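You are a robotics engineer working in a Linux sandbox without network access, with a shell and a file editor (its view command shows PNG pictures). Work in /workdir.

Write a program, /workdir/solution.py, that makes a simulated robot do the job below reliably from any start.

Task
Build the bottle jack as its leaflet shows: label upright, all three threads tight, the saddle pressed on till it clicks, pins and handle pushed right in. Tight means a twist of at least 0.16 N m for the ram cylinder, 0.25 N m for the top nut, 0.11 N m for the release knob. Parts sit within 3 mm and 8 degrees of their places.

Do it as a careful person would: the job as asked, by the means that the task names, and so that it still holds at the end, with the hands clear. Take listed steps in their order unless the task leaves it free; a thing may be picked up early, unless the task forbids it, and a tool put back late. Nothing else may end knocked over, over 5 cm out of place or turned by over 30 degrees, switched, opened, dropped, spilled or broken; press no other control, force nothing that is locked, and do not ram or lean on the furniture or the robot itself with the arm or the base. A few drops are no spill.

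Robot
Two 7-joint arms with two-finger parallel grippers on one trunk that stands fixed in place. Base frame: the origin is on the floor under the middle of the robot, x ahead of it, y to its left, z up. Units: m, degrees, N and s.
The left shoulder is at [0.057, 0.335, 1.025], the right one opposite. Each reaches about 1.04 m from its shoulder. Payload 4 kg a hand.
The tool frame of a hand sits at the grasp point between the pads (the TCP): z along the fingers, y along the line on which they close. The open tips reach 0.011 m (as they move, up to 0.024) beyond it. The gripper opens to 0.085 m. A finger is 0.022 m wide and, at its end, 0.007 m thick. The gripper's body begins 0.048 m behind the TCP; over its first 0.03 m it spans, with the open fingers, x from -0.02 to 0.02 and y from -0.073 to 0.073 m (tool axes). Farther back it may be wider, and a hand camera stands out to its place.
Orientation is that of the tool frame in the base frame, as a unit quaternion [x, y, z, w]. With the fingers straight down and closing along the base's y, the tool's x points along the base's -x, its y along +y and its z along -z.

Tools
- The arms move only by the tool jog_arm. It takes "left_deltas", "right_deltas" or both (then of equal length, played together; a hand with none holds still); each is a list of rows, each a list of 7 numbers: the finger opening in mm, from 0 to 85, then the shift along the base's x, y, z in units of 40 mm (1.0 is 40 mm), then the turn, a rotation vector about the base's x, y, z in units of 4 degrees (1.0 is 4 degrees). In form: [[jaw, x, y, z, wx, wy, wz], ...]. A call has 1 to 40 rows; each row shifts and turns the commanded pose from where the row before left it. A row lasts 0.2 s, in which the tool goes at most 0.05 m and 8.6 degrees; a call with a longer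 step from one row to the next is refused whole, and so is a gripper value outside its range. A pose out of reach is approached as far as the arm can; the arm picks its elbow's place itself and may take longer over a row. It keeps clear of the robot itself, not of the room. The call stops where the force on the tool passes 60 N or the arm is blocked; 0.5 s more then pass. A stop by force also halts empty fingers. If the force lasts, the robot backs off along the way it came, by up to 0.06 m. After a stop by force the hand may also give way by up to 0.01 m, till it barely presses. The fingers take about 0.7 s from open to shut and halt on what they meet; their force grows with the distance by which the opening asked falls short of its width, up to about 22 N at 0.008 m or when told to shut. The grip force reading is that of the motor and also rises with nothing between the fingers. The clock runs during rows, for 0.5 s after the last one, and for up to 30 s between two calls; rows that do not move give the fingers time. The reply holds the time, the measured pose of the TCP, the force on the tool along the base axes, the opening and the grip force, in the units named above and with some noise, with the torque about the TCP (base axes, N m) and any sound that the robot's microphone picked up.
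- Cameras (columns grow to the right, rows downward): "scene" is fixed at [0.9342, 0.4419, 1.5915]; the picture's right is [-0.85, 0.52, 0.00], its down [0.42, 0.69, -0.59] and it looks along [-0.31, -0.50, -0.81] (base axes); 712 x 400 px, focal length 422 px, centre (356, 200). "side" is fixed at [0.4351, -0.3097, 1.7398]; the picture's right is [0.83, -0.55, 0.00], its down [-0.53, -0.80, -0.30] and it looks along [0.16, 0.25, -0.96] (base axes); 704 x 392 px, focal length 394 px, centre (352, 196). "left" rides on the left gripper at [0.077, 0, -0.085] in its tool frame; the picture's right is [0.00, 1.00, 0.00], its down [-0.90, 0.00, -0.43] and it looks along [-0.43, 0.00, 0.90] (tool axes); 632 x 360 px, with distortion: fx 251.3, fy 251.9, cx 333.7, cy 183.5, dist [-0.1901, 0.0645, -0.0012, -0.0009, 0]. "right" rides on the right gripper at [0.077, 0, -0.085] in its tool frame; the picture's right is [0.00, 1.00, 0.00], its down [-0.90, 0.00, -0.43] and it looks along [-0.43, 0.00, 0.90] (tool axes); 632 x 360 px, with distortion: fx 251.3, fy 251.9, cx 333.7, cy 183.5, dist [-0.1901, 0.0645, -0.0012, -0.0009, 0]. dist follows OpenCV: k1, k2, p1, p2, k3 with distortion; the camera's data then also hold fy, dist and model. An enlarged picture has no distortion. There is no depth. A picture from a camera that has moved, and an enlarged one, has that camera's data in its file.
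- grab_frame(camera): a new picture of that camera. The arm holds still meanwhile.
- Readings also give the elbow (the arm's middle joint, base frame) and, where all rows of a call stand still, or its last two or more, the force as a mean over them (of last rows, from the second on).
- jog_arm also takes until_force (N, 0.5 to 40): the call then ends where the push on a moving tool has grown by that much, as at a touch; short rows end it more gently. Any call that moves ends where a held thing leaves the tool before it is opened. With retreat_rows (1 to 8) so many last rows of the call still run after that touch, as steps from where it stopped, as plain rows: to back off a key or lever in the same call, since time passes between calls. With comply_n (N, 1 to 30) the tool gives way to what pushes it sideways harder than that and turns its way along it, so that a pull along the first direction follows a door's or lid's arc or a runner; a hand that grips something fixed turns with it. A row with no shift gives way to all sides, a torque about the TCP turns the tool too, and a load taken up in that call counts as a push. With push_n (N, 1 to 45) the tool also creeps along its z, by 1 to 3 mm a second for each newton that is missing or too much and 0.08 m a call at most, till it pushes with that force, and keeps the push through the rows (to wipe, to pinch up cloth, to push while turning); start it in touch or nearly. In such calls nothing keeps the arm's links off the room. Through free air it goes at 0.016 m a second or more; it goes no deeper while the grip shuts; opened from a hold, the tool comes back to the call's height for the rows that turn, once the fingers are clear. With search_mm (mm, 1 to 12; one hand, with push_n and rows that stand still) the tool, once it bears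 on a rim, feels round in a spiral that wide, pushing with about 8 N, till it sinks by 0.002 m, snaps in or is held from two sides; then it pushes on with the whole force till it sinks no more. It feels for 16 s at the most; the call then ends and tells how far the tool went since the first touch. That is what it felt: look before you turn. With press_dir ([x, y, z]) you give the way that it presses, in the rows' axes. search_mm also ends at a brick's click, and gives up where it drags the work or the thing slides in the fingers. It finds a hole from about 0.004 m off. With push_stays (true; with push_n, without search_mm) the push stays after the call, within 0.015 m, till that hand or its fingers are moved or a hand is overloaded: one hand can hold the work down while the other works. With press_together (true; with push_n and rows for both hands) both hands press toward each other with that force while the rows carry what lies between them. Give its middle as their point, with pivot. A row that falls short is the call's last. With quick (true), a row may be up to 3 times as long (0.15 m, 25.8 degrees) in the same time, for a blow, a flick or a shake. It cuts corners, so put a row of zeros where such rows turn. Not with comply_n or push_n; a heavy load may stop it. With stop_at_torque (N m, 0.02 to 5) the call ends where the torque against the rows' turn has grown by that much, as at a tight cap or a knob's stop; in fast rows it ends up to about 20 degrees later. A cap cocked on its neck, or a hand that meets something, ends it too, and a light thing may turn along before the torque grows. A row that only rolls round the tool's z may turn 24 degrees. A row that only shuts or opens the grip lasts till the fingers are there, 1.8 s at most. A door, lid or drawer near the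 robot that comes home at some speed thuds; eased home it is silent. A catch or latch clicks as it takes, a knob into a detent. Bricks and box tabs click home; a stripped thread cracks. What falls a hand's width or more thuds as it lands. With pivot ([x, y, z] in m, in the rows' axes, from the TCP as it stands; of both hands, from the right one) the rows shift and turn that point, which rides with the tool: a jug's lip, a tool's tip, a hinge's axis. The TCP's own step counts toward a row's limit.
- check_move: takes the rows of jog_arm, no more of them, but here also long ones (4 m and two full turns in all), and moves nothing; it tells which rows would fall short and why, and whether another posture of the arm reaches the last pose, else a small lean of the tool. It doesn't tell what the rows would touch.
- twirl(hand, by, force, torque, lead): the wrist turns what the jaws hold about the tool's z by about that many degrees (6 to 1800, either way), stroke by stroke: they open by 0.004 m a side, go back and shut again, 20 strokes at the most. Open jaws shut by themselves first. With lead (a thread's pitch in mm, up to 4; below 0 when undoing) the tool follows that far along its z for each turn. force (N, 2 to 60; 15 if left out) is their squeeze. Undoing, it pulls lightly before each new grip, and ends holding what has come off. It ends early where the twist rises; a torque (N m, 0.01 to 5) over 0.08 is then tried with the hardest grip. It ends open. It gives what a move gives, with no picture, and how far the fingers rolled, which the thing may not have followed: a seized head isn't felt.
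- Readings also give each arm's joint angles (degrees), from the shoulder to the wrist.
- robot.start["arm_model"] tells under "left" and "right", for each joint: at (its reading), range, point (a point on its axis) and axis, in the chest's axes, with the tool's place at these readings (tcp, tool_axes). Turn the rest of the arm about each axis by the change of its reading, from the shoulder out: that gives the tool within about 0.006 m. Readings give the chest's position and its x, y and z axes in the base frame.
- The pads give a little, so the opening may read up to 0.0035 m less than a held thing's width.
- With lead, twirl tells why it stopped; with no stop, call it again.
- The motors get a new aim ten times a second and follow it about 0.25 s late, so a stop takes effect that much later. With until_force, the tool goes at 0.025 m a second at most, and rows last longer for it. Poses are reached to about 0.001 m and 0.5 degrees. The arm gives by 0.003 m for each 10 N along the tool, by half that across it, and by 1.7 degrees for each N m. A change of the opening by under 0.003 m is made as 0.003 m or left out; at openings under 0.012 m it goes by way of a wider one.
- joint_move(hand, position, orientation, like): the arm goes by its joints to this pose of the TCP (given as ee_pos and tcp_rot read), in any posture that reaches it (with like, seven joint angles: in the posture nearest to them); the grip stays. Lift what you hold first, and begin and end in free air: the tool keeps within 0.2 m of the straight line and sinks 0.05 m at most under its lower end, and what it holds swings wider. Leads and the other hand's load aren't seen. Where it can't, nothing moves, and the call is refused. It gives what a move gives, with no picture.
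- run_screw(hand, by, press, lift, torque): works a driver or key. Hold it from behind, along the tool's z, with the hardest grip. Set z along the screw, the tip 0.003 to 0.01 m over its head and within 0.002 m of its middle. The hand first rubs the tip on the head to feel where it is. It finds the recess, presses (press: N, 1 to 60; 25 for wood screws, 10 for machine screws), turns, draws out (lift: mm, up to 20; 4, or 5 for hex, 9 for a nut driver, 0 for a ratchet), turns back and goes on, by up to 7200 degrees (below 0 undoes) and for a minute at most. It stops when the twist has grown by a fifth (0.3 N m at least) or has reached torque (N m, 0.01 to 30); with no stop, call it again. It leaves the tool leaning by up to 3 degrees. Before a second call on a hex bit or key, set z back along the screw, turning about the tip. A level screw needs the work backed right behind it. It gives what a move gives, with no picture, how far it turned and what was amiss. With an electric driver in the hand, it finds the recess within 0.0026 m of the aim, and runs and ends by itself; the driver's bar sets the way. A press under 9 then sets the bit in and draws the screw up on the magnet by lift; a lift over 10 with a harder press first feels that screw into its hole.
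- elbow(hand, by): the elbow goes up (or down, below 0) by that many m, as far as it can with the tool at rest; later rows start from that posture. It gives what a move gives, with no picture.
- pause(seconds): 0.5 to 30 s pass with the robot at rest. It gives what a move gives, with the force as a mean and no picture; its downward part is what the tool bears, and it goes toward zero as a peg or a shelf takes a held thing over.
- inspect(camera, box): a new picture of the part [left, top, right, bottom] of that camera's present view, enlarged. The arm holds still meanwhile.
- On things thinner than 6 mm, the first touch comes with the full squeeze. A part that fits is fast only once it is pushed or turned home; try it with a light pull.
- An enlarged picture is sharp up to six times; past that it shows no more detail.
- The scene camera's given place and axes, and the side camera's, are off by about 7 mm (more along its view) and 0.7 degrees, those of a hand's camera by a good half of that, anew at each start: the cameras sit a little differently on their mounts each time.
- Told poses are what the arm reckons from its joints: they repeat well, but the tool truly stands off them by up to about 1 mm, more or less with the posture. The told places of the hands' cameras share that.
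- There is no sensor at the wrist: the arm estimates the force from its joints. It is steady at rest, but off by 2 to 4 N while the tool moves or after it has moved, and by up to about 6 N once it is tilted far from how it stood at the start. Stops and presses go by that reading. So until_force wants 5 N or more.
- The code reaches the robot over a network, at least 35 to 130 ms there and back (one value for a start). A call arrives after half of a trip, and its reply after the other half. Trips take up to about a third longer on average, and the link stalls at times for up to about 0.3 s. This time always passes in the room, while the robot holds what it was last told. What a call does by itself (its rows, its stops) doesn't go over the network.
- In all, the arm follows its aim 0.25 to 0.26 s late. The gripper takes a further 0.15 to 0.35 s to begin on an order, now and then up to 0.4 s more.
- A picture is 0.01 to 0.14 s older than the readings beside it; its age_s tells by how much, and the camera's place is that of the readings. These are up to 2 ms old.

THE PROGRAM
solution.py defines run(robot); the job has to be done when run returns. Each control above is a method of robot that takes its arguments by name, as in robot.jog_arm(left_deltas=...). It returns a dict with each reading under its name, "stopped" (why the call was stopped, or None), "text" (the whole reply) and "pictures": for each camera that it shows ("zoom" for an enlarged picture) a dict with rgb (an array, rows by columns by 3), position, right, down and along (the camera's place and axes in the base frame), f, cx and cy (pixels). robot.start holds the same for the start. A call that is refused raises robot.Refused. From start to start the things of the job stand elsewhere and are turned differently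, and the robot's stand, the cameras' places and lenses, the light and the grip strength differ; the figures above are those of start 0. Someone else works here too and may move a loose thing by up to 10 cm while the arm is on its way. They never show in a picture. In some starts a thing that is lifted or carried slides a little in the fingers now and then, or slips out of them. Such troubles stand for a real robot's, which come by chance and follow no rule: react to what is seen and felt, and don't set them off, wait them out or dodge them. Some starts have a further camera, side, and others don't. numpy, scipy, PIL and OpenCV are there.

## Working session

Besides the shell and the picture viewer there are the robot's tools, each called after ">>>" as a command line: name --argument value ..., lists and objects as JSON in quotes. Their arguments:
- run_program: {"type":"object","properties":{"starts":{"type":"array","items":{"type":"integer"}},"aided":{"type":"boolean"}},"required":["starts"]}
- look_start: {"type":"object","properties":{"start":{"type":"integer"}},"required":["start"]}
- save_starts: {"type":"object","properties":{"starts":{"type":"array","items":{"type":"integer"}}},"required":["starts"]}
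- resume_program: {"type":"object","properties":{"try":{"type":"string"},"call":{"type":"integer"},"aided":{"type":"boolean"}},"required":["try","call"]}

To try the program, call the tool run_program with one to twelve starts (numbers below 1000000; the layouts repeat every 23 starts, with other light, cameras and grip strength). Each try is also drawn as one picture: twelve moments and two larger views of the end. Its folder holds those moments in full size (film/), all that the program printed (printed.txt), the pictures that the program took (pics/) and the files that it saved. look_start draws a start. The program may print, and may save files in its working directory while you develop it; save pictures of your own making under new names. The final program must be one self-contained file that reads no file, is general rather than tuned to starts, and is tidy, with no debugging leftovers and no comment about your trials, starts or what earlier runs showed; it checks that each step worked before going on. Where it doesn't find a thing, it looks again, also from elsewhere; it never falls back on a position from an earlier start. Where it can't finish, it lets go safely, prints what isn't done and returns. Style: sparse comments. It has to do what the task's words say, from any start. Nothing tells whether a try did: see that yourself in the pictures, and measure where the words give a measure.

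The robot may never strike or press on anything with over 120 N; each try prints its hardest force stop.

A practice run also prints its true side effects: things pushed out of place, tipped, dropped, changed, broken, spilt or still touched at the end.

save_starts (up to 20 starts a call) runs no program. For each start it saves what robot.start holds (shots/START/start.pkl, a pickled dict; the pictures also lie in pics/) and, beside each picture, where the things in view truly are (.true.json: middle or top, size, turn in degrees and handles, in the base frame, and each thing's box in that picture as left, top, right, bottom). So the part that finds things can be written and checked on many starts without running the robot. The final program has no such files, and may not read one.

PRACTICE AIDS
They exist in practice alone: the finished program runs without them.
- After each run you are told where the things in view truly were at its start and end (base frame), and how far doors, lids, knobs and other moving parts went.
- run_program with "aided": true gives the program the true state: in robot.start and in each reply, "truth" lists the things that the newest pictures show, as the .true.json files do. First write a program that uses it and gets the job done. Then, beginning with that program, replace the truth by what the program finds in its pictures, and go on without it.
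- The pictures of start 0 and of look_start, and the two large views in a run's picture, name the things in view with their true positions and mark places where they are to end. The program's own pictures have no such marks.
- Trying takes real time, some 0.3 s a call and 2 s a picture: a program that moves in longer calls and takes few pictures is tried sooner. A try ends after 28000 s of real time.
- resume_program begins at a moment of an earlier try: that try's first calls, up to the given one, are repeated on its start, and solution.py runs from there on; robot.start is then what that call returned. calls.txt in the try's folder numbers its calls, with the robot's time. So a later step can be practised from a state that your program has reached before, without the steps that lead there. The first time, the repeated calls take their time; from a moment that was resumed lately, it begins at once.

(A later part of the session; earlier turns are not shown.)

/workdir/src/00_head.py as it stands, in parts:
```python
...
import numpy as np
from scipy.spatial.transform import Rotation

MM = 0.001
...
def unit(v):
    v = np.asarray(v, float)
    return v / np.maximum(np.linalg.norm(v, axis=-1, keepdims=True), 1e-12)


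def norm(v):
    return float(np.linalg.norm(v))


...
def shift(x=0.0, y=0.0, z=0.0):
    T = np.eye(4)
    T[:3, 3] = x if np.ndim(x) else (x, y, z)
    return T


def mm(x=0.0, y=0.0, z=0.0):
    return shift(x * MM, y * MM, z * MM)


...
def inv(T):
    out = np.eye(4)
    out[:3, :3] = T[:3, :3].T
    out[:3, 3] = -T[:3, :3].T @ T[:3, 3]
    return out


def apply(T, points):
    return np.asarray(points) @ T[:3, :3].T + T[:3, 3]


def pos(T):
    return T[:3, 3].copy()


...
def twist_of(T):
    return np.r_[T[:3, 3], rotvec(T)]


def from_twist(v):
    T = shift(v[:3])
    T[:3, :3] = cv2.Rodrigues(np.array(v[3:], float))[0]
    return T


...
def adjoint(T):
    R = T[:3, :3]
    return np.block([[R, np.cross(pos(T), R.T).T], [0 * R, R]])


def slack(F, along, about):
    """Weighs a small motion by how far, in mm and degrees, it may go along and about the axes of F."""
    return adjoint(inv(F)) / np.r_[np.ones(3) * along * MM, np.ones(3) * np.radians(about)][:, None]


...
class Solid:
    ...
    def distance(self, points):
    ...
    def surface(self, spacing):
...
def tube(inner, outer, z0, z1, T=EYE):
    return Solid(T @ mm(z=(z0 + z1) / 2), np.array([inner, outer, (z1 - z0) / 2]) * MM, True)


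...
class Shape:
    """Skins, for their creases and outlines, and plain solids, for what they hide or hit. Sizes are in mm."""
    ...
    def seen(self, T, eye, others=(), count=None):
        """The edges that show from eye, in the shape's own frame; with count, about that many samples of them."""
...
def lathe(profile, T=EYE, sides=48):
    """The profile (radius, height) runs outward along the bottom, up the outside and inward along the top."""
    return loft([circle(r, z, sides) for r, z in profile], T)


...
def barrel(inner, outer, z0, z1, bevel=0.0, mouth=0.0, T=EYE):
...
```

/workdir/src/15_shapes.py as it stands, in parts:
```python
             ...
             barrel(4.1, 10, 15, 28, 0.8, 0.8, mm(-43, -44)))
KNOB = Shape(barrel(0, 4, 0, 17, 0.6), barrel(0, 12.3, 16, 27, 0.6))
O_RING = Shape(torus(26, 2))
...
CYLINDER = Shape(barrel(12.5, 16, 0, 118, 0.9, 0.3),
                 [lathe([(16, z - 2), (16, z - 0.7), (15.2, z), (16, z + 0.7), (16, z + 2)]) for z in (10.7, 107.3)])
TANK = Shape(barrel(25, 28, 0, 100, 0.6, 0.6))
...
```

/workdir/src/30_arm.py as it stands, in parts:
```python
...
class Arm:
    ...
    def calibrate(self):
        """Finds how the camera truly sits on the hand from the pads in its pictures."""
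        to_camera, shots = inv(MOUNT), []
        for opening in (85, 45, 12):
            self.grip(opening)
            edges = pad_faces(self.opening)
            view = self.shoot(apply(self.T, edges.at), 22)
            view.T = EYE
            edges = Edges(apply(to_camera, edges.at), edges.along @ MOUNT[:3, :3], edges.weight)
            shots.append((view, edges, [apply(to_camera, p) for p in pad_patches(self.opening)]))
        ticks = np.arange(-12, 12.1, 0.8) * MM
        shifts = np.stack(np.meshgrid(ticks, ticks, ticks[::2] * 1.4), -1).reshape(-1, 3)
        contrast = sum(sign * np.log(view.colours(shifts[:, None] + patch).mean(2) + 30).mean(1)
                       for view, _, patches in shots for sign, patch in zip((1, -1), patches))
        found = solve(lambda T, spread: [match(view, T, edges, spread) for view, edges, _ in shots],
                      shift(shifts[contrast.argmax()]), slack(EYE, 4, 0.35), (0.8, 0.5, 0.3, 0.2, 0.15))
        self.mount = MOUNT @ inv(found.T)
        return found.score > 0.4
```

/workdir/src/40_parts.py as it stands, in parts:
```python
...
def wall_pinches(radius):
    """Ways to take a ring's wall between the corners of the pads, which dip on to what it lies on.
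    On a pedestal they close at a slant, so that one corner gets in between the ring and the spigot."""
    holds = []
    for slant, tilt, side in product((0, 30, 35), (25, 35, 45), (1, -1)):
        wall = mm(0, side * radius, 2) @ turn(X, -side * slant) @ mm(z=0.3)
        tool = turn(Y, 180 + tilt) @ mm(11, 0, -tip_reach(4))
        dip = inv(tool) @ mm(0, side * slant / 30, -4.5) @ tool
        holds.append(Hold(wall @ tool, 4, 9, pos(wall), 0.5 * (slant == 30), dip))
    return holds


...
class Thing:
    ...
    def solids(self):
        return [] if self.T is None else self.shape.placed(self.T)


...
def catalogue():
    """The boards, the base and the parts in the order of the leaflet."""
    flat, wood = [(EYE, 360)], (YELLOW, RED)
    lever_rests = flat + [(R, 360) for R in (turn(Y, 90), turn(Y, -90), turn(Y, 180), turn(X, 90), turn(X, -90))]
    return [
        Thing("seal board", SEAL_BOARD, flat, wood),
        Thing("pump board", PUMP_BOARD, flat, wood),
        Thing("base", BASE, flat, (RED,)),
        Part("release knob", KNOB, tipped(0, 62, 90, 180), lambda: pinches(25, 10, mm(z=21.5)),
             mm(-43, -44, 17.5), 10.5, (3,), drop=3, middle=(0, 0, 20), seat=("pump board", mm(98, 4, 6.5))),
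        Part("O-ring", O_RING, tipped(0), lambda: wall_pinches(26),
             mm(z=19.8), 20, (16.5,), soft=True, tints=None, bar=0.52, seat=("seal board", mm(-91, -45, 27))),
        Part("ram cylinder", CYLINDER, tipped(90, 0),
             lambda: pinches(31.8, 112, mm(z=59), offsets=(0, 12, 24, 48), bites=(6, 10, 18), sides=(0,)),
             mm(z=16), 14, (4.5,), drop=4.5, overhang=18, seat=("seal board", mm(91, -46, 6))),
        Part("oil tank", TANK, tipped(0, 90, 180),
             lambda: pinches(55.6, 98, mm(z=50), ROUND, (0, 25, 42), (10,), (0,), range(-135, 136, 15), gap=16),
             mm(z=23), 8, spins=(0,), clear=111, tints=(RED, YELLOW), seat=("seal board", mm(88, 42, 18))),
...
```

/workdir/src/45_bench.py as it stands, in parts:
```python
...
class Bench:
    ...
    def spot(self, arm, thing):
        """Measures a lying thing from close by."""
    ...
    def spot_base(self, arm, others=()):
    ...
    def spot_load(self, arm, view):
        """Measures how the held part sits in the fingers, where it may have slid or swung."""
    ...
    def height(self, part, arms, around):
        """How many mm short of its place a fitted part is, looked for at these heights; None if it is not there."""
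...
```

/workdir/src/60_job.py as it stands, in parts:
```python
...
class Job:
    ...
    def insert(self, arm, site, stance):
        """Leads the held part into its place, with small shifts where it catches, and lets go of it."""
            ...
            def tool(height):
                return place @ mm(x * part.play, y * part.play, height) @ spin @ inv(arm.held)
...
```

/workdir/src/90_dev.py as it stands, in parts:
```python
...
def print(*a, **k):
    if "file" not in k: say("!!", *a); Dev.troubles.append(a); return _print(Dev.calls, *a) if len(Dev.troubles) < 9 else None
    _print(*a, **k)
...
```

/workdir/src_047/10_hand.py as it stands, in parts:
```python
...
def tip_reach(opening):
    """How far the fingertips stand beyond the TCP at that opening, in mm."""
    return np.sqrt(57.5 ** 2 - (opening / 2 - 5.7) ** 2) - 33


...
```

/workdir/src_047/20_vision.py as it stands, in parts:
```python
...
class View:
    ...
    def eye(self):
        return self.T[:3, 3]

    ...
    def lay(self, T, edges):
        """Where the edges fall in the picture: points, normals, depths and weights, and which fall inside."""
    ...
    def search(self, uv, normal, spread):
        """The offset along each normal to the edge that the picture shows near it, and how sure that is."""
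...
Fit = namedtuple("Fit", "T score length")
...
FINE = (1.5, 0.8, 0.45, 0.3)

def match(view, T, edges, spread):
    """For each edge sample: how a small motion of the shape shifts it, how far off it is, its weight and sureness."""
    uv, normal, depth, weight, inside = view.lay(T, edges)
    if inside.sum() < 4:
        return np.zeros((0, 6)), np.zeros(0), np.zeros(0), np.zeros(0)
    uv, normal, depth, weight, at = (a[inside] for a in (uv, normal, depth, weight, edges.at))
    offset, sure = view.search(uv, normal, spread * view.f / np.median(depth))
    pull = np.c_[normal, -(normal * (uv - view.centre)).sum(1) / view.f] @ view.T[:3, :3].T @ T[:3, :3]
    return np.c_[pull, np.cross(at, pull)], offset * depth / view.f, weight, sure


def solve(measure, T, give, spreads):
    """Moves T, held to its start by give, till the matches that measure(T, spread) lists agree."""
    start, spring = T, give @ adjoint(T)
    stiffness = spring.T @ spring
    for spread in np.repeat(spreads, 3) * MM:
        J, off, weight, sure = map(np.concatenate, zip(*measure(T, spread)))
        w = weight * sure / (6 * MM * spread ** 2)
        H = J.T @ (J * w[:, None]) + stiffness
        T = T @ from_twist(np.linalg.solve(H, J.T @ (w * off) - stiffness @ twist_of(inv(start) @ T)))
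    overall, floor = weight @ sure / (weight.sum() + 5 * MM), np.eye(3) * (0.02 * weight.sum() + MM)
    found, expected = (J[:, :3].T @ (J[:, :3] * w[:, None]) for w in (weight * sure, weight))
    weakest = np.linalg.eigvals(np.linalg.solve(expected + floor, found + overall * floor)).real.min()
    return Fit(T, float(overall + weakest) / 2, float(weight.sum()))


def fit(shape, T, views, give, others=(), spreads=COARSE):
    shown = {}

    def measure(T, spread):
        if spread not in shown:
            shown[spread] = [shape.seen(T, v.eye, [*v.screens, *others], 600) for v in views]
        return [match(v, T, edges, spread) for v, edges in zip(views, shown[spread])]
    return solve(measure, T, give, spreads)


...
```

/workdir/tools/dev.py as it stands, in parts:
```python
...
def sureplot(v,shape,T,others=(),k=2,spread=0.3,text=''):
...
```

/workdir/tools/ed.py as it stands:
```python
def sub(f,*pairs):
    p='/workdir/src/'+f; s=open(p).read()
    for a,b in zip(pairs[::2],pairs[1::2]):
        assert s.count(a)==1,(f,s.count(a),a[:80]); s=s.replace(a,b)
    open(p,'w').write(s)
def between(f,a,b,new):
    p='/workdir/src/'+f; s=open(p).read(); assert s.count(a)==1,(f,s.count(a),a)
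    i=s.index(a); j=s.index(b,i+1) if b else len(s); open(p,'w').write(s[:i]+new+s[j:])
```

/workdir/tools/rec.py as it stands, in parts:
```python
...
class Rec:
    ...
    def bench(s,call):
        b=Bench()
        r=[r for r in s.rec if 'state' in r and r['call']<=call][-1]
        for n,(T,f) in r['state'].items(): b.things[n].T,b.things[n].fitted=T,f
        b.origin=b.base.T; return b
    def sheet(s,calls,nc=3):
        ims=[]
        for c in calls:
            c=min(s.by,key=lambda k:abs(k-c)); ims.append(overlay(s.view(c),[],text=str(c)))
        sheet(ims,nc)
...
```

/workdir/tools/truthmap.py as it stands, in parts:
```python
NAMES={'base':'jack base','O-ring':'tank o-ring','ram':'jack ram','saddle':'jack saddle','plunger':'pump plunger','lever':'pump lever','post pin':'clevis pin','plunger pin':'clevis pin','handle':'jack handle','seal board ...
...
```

View /tmp/m.png

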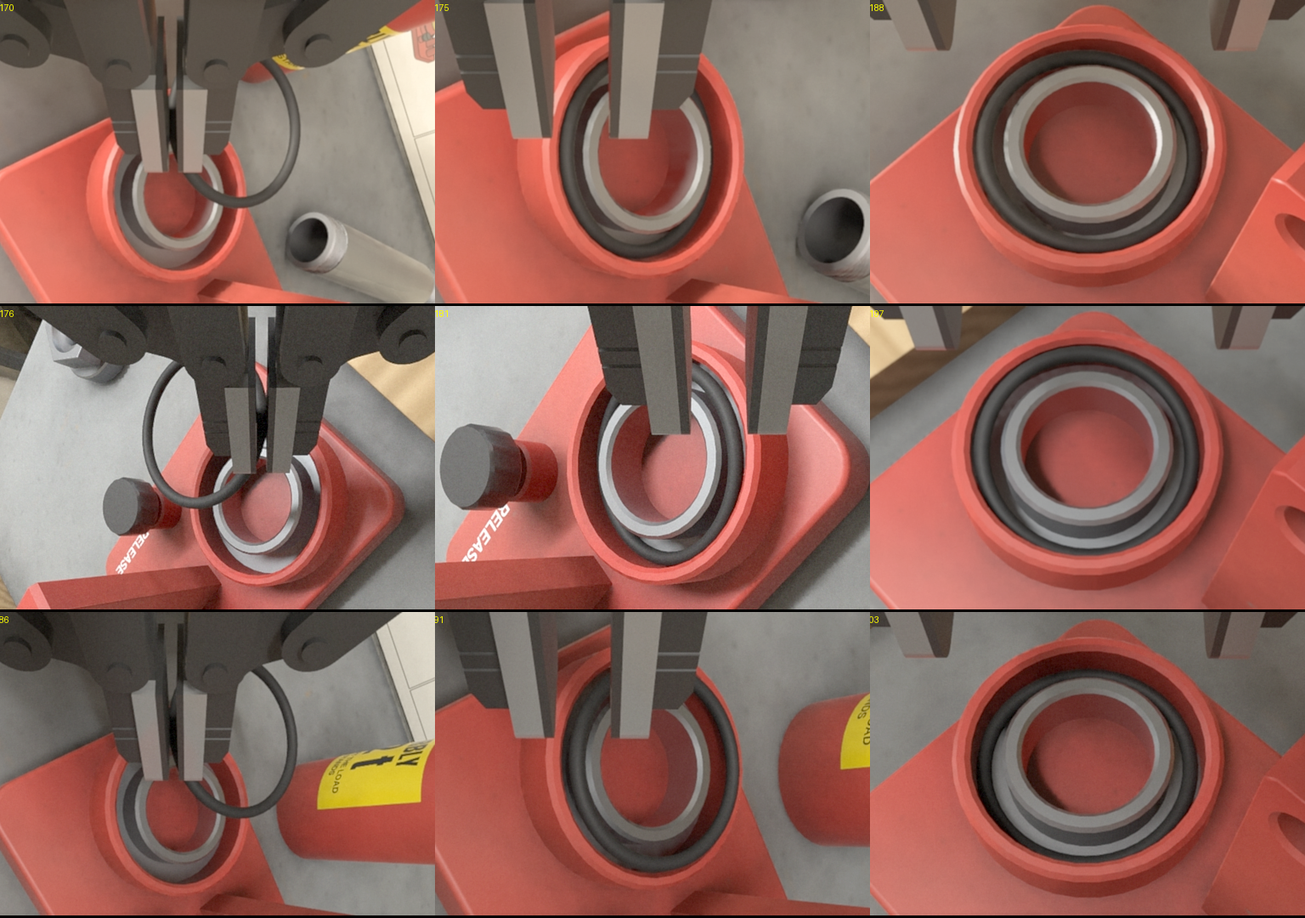

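```bash
cd /workdir; export OMP_NUM_THREADS=1 OPENBLAS_NUM_THREADS=1; rm -rf src_056; cp -r src src_056; cat tools/ed.py; python3 - <<'E'
import sys; sys.path.insert(0,'tools')
from ed import *
sub('src/10_hand.py',"** 2) - 33","** 2) - 34")
sub('src/15_shapes.py',"KNOB = Shape(barrel(0, 4, 0, 17, 0.6), barrel(0, 12.3, 16, 27, 0.6))",
 "KNOB = Shape(tube(0, 2, 0, 3), barrel(0, 4, 2.5, 12, 0.4), barrel(0, 6.5, 11, 17, 0.5), barrel(0, 12.6, 16, 27, 0.6))",
 "[lathe([(16, z - 2), (16, z - 0.7), (15.2, z), (16, z + 0.7), (16, z + 2)]) for z in (10.7, 107.3)])",
 "lathe([(15.4, 10.6), (16, 11.2), (16, 12)]), lathe([(16, 106), (16, 106.8), (15.4, 107.4)]))")
sub('src/40_parts.py',"@ mm(z=0.3)","@ mm(z=1)","mm(-43, -44, 17.5), 10.5, (3,), drop=3,","mm(-43, -44, 17.5), 8, (3,), clear=10.5, drop=3,")
between('src/20_vision.py',"def match(","def fit(",'''def match(view, T, edges, spread):
    """For each edge sample: how a small motion of the shape shifts it, how far off it is, its weight and sureness.
    The last column of the motion is a swelling of the whole outline."""
    uv, normal, depth, weight, inside = view.lay(T, edges)
    if inside.sum() < 4:
        return np.zeros((0, 7)), np.zeros(0), np.zeros(0), np.zeros(0)
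    uv, normal, depth, weight, at = (a[inside] for a in (uv, normal, depth, weight, edges.at))
    offset, sure = view.search(uv, normal, spread * view.f / np.median(depth))
    pull = np.c_[normal, -(normal * (uv - view.centre)).sum(1) / view.f] @ view.T[:3, :3].T @ T[:3, :3]
    swell = (normal * (uv - uv.mean(0))).sum(1)
    return np.c_[pull, np.cross(at, pull), unit(swell) * len(swell) ** 0.5], offset * depth / view.f, weight, sure


def solve(measure, T, give, spreads, swell=0.25):
    """Moves T, held to its start by give, till the matches that measure(T, spread) lists agree.
    The outline may look swell mm too large or small, so its size says little about its distance."""
    start, spring = T, give @ adjoint(T)
    stiffness = block_diag(spring.T @ spring, (swell * MM) ** -2)
    for spread in np.repeat(spreads, 3) * MM:
        J, off, weight, sure = map(np.concatenate, zip(*measure(T, spread)))
        w = weight * sure / (6 * MM * spread ** 2)
        H = J.T @ (J * w[:, None]) + stiffness
        T = T @ from_twist(np.linalg.solve(H, J.T @ (w * off) - stiffness[:, :6] @ twist_of(inv(start) @ T))[:6])
    overall, floor = weight @ sure / (weight.sum() + 5 * MM), np.eye(3) * (0.02 * weight.sum() + MM)
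    found, expected = (J[:, :3].T @ (J[:, :3] * w[:, None]) for w in (weight * sure, weight))
    weakest = np.linalg.eigvals(np.linalg.solve(expected + floor, found + overall * floor)).real.min()
    return Fit(T, float(overall + weakest) / 2, float(weight.sum()))


''')
sub('src/00_head.py',"from scipy.spatial","from scipy.linalg import block_diag\nfrom scipy.spatial")
sub('src/30_arm.py',"(0.8, 0.5, 0.3, 0.2, 0.15))","(0.8, 0.5, 0.3, 0.2, 0.15), 0.01)")
E
cat > tools/ev.py <<'E'
import sys; sys.path.insert(0,'/workdir/tools')
import dev
from rec import *
from types import SimpleNamespace as NS
exec(open('/workdir/tools/truthmap.py').readline())
def terr(v,thing,T):
    c=apply(T,thing.shape.centre); ts=[t for t in v.truth if t['name']==NAMES.get(thing.name,thing.name)]
    if not ts: return None
    return (c-min(ts,key=lambda t:norm(c-t['centre']))['centre'])*1000
def view(R,c):
    v=R.view(c)
    if int(os.path.basename(R.dir)[:3])<57: v.T=shift(-v.tool[:3,2]*MM)@v.T
    return v
def evaluate(runs,kinds,verbose=True):
    out={k:[] for k in kinds}
    for run in runs:
        R=Rec(run); first=False; seen=set()
        for r in R.rec:
            k=r['kind']
            if k=='spot': first=True
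            if k not in kinds: continue
            c=r['call']+(k!='load')
            if c not in R.by: continue
            v=view(R,c); b=R.bench(r['call']); arm=NS(T=v.tool,opening=R.by[c]['opening'],shoot=lambda *a:v)
            if not v.truth: continue
            if k=='load':
                if not first: continue
                first=False; p=arm.load=b.things[r['name']]; arm.held=r['held']; e0=terr(v,p,arm.T@arm.held)
                if e0 is None or norm(e0)>25: continue
                b.spot_load(arm,v); e=terr(v,p,arm.T@arm.held); e0,e=(x@v.tool[:3,:3] for x in (e0,e))
                if verbose: print(run,c,p.name[:12].ljust(12),'prior',e0.round(1),'fit',e.round(1))
            elif k=='height':
                p=b.things[r['name']]; key=(p.name,tuple(pos(v.tool).round(2)))
                if key in seen: continue
                seen.add(key); h=b.height(p,[arm],r['around']); e=terr(v,p,p.T)
                if h is None or e is None: print(run,c,p.name,'None'); continue
                if verbose: print(run,c,p.name[:12].ljust(12),round(h,1),e.round(1))
            elif k in('base','spot'):
                p=b.base if k=='base' else b.things[r['name']]; key=(p.name,tuple(pos(v.tool).round(2)))
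                if key in seen: continue
                seen.add(key)
                try: b.spot_base(arm) if k=='base' else b.spot(arm,p)
                except Trouble as t: print(run,c,t); continue
                e=terr(v,p,p.T)
                if e is None: continue
                e=e@v.tool[:3,:3]
            out[k].append(e)
    for k,e in out.items(): e=np.array(e); print(k,len(e),'mean',e.mean(0).round(2),'rms',np.sqrt((e**2).mean(0)).round(2),'max',np.abs(e).max(0).round(1))
E
cat > /tmp/a.py <<'E'
import sys; sys.path.insert(0,'/workdir/tools')
from ev import *
runs=('047_start4','056_start0','056_start1','056_start8','056_start11','056_start14')
for s in (0.01,0.25):
    dev.solve.__defaults__=(s,); print('swell',s); evaluate(runs,('load','height','base','spot'),False)
evaluate(runs,('load',))
E
python3 /tmp/a.py
```

```text
def sub(f,*pairs):
    p='/workdir/src/'+f; s=open(p).read()
    for a,b in zip(pairs[::2],pairs[1::2]):
        assert s.count(a)==1,(f,s.count(a),a[:80]); s=s.replace(a,b)
    open(p,'w').write(s)
def between(f,a,b,new):
    p='/workdir/src/'+f; s=open(p).read(); assert s.count(a)==1,(f,s.count(a),a)
    i=s.index(a); j=s.index(b,i+1) if b else len(s); open(p,'w').write(s[:i]+new+s[j:])
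swell 0.01
056_start0 292 the release knob is not where it was seen
056_start1 214 ram cylinder None
056_start8 236 ram cylinder None
load 23 mean [ 1.34 -0.03 -0.3 ] rms [3.16 0.49 1.64] max [10.7  0.9  4.4]
height 36 mean [-0.19  0.1   2.65] rms [0.73 0.67 3.81] max [1.6 1.5 7.7]
base 62 mean [-0.09  0.03  0.15] rms [0.51 0.48 0.55] max [1.5 1.  1.4]
spot 24 mean [-0.27  0.15 -0.26] rms [0.59 0.4  0.5 ] max [1.4 1.2 1.1]
swell 0.25
056_start0 292 the release knob is not where it was seen
056_start1 214 ram cylinder None
056_start8 236 ram cylinder None
load 23 mean [ 1.34 -0.03 -0.3 ] rms [3.16 0.49 1.64] max [10.7  0.9  4.4]
height 36 mean [-0.19  0.1   2.65] rms [0.73 0.67 3.81] max [1.6 1.5 7.7]
base 62 mean [-0.09  0.03  0.15] rms [0.51 0.48 0.55] max [1.5 1.  1.4]
spot 24 mean [-0.27  0.15 -0.26] rms [0.59 0.4  0.5 ] max [1.4 1.2 1.1]
047_start4 89 release knob prior [0.2 0.3 0.1] fit [-0.4  0.2 -0.4]
047_start4 268 O-ring       prior [ 0.4 -0.1  0.3] fit [ 0.4 -0.  -0.7]
047_start4 290 ram cylinder prior [ 1.8 -0.2 -0. ] fit [ 0.9 -0.2 -0.4]
047_start4 334 oil tank     prior [ 0.1 -0.7  0.8] fit [ 0.  -0.5  0. ]
047_start4 365 ram          prior [ 1.2 -0.5  0. ] fit [ 0.3 -0.3  0. ]
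047_start4 387 top nut      prior [ 0.6 -0.6  0.3] fit [ 0.2 -0.6 -0.4]
047_start4 425 wiper ring   prior [ 1.3 -0.1 -2. ] fit [ 0.7 -0.  -1.3]
047_start4 446 saddle       prior [ 0.7 -0.3 -0.5] fit [ 0.  -0.3 -0.8]
047_start4 651 plunger      prior [ 0.2  0.4 -0.2] fit [-0.3  0.3 -0.4]
047_start4 698 lever        prior [ 1.2 -0.  -0.3] fit [ 1.1  0.2 -1. ]
047_start4 728 post pin     prior [ 0.3 -0.1  1. ] fit [-0.4 -0.2  1. ]
056_start0 107 release knob prior [ 1.   0.7 -1.2] fit [ 2.5  0.7 -3.6]
056_start0 225 release knob prior [-0.2 -0.7  0. ] fit [ 0.8 -0.7 -1.9]
056_start1 94 release knob prior [0.9 0.  0.2] fit [ 0.8  0.  -0.6]
056_start1 174 O-ring       prior [ 0.4 -0.3 -0.1] fit [ 0.4 -0.5 -0.3]
056_start1 195 ram cylinder prior [0.3 0.6 0.5] fit [10.7  0.6  3.6]
056_start8 99 release knob prior [0.6 0.9 0.4] fit [ 1.   0.9 -0.8]
056_start8 186 O-ring       prior [ 0.6  0.6 -0.1] fit [ 0.2  0.3 -0.6]
056_start8 222 ram cylinder prior [0.7 0.8 0.9] fit [10.1  0.8  4.4]
056_start11 96 release knob prior [ 0.7 -0.1  0. ] fit [ 0.4 -0.1 -0.3]
056_start11 176 O-ring       prior [ 1.8 -1.  -0.6] fit [ 0.6 -0.9 -1.4]
056_start14 86 release knob prior [ 0.2 -0.3 -0.2] fit [ 0.8 -0.3 -1.8]
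056_start14 170 O-ring       prior [-0.9  0.7  1.3] fit [-0.2 -0.1  0.6]
load 23 mean [ 1.34 -0.03 -0.3 ] rms [3.16 0.49 1.64] max [10.7  0.9  4.4]Traceback (most recent call last):
  File "<stdin>", line 3, in <module>
  File "/workdir/tools/ed.py", line 2, in sub
    p='/workdir/src/'+f; s=open(p).read()
                           ~~~~^^^
FileNotFoundError: [Errno 2] No such file or directory: '/workdir/src/src/10_hand.py'
```

```bash
cd /workdir; export OMP_NUM_THREADS=1 OPENBLAS_NUM_THREADS=1; python3 - <<'E'
import sys; sys.path.insert(0,'tools')
from ed import *
sub('10_hand.py',"** 2) - 33","** 2) - 34")
sub('15_shapes.py',"KNOB = Shape(barrel(0, 4, 0, 17, 0.6), barrel(0, 12.3, 16, 27, 0.6))",
 "KNOB = Shape(tube(0, 2, 0, 3), barrel(0, 4, 2.5, 12, 0.4), barrel(0, 6.5, 11, 17, 0.5), barrel(0, 12.6, 16, 27, 0.6))",
 "[lathe([(16, z - 2), (16, z - 0.7), (15.2, z), (16, z + 0.7), (16, z + 2)]) for z in (10.7, 107.3)])",
 "lathe([(15.4, 10.6), (16, 11.2), (16, 12)]), lathe([(16, 106), (16, 106.8), (15.4, 107.4)]))")
sub('40_parts.py',"@ mm(z=0.3)","@ mm(z=1)","mm(-43, -44, 17.5), 10.5, (3,), drop=3,","mm(-43, -44, 17.5), 8, (3,), clear=10.5, drop=3,")
between('20_vision.py',"def match(","def fit(",'''def match(view, T, edges, spread):
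    """For each edge sample: how a small motion of the shape shifts it, how far off it is, its weight and sureness.
    The last column of the motion is a swelling of the whole outline."""
    uv, normal, depth, weight, inside = view.lay(T, edges)
    if inside.sum() < 4:
        return np.zeros((0, 7)), np.zeros(0), np.zeros(0), np.zeros(0)
    uv, normal, depth, weight, at = (a[inside] for a in (uv, normal, depth, weight, edges.at))
    offset, sure = view.search(uv, normal, spread * view.f / np.median(depth))
    pull = np.c_[normal, -(normal * (uv - view.centre)).sum(1) / view.f] @ view.T[:3, :3].T @ T[:3, :3]
    swell = (normal * (uv - uv.mean(0))).sum(1)
    return np.c_[pull, np.cross(at, pull), unit(swell) * len(swell) ** 0.5], offset * depth / view.f, weight, sure


def solve(measure, T, give, spreads, swell=0.25):
    """Moves T, held to its start by give, till the matches that measure(T, spread) lists agree.
    The outline may look swell mm too large or small, so its size says little about its distance."""
    start, spring = T, give @ adjoint(T)
    stiffness = block_diag(spring.T @ spring, (swell * MM) ** -2)
    for spread in np.repeat(spreads, 3) * MM:
        J, off, weight, sure = map(np.concatenate, zip(*measure(T, spread)))
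        w = weight * sure / (6 * MM * spread ** 2)
        H = J.T @ (J * w[:, None]) + stiffness
        T = T @ from_twist(np.linalg.solve(H, J.T @ (w * off) - stiffness[:, :6] @ twist_of(inv(start) @ T))[:6])
    overall, floor = weight @ sure / (weight.sum() + 5 * MM), np.eye(3) * (0.02 * weight.sum() + MM)
    found, expected = (J[:, :3].T @ (J[:, :3] * w[:, None]) for w in (weight * sure, weight))
    weakest = np.linalg.eigvals(np.linalg.solve(expected + floor, found + overall * floor)).real.min()
    return Fit(T, float(overall + weakest) / 2, float(weight.sum()))


''')
sub('00_head.py',"from scipy.spatial","from scipy.linalg import block_diag\nfrom scipy.spatial")
sub('30_arm.py',"(0.8, 0.5, 0.3, 0.2, 0.15))","(0.8, 0.5, 0.3, 0.2, 0.15), 0.01)")
E
sed -i "s/if h is None or e is None: print/if p.soft: continue\n                if h is None or e is None: print/" tools/ev.py
sed -i 's/^evaluate(runs,(.load.,))/evaluate(runs[1:],("load",))/' /tmp/a.py; python3 /tmp/a.py
```

```text
swell 0.01
056_start0 292 the release knob is not where it was seen
056_start1 214 ram cylinder None
056_start8 236 ram cylinder None
load 23 mean [ 1.06 -0.03 -0.26] rms [3.13 0.49 1.54] max [11.   0.9  4.4]
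height 17 mean [ 0.07 -0.27  1.17] rms [0.45 0.52 1.94] max [0.8 1.1 3. ]
base 62 mean [-0.09  0.03  0.15] rms [0.51 0.48 0.54] max [1.5 1.  1.4]
spot 24 mean [-0.21  0.15 -0.62] rms [0.55 0.4  0.99] max [1.1 1.2 1.8]
swell 0.25
047_start4 697 the base is not where it was seen
056_start0 292 the release knob is not where it was seen
056_start1 214 ram cylinder None
056_start8 236 ram cylinder None
load 23 mean [ 1.11 -0.03 -0.33] rms [3.13 0.49 1.61] max [10.9  0.9  4.4]
height 17 mean [ 0.15 -0.21  0.3 ] rms [0.42 0.53 1.86] max [1.  1.2 5.4]
base 61 mean [-0.02  0.04  0.02] rms [0.55 0.48 0.21] max [1.4 1.1 0.9]
spot 24 mean [-0.25  0.15 -0.56] rms [0.57 0.4  0.96] max [1.2 1.2 1.8]
056_start0 107 release knob prior [ 0.4  0.7 -2.3] fit [ 0.1  0.7 -2.3]
056_start0 225 release knob prior [-0.2 -0.7 -1.2] fit [-0.5 -0.7 -1.3]
056_start1 94 release knob prior [ 0.9  0.  -1. ] fit [ 0.6  0.  -1.1]
056_start1 174 O-ring       prior [ 0.4 -0.3 -0.1] fit [ 0.4 -0.4 -0.3]
056_start1 195 ram cylinder prior [0.3 0.6 0.5] fit [10.9  0.6  3.8]
056_start8 99 release knob prior [ 0.6  0.9 -0.8] fit [ 0.4  0.9 -0.8]
056_start8 186 O-ring       prior [ 0.6  0.6 -0.1] fit [ 0.3  0.3 -0.7]
056_start8 222 ram cylinder prior [0.7 0.8 0.9] fit [10.   0.9  4.4]
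056_start11 96 release knob prior [ 0.7 -0.1 -1.2] fit [ 0.3 -0.1 -1.3]
056_start11 176 O-ring       prior [ 1.8 -1.  -0.6] fit [ 0.6 -0.9 -1.3]
056_start14 86 release knob prior [ 0.2 -0.3 -1.4] fit [-0.2 -0.3 -1.5]
056_start14 170 O-ring       prior [-0.9  0.7  1.3] fit [-0.1 -0.1  0.6]
load 12 mean [ 1.89  0.08 -0.17] rms [4.29 0.6  2.03] max [10.9  0.9  4.4]
```

```bash
cd /workdir; export OMP_NUM_THREADS=1 OPENBLAS_NUM_THREADS=1; python3 - <<'E'
import sys; sys.path.insert(0,'tools')
from ed import *
between('00_head.py',"        self.centre = (self.at.min","    def placed",'''        self.hull = np.concatenate([s.surface(6 * MM) for s in self.solids])
        self.centre = (self.hull.min(0) + self.hull.max(0)) / 2
        self.radius = np.linalg.norm(self.at - self.centre, axis=1).max()

''')
E
cat > /tmp/a.py <<'E'
import sys; sys.path.insert(0,'/workdir/tools')
from ev import *
ims=[]
for run,c in (('056_start1',195),('056_start8',222)):
    R=Rec(run); v=view(R,c); b=R.bench(c); r=[r for r in R.rec if r['kind']=='load' and r['call']==c][0]; p=b.things[r['name']]
    arm=NS(T=v.tool,opening=R.by[c]['opening'],load=p,held=r['held']); T=arm.T@arm.held
    pinch=arm.T@mm(z=tip_reach(arm.opening)-7); f=fit(p.shape,T,[v],slack(pinch,(.8,.3,.4),(.4,.8,.4)),b.solids(),FINE)
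    b.spot_load(arm,v)
    ims+=[sureplot(v,p.shape,f.T,b.solids(),text=f'{f.score:.2f}'),sureplot(v,p.shape,arm.T@arm.held,b.solids())]
sheet(ims,4)
E
python3 /tmp/a.py
```

```text
(no output)
```

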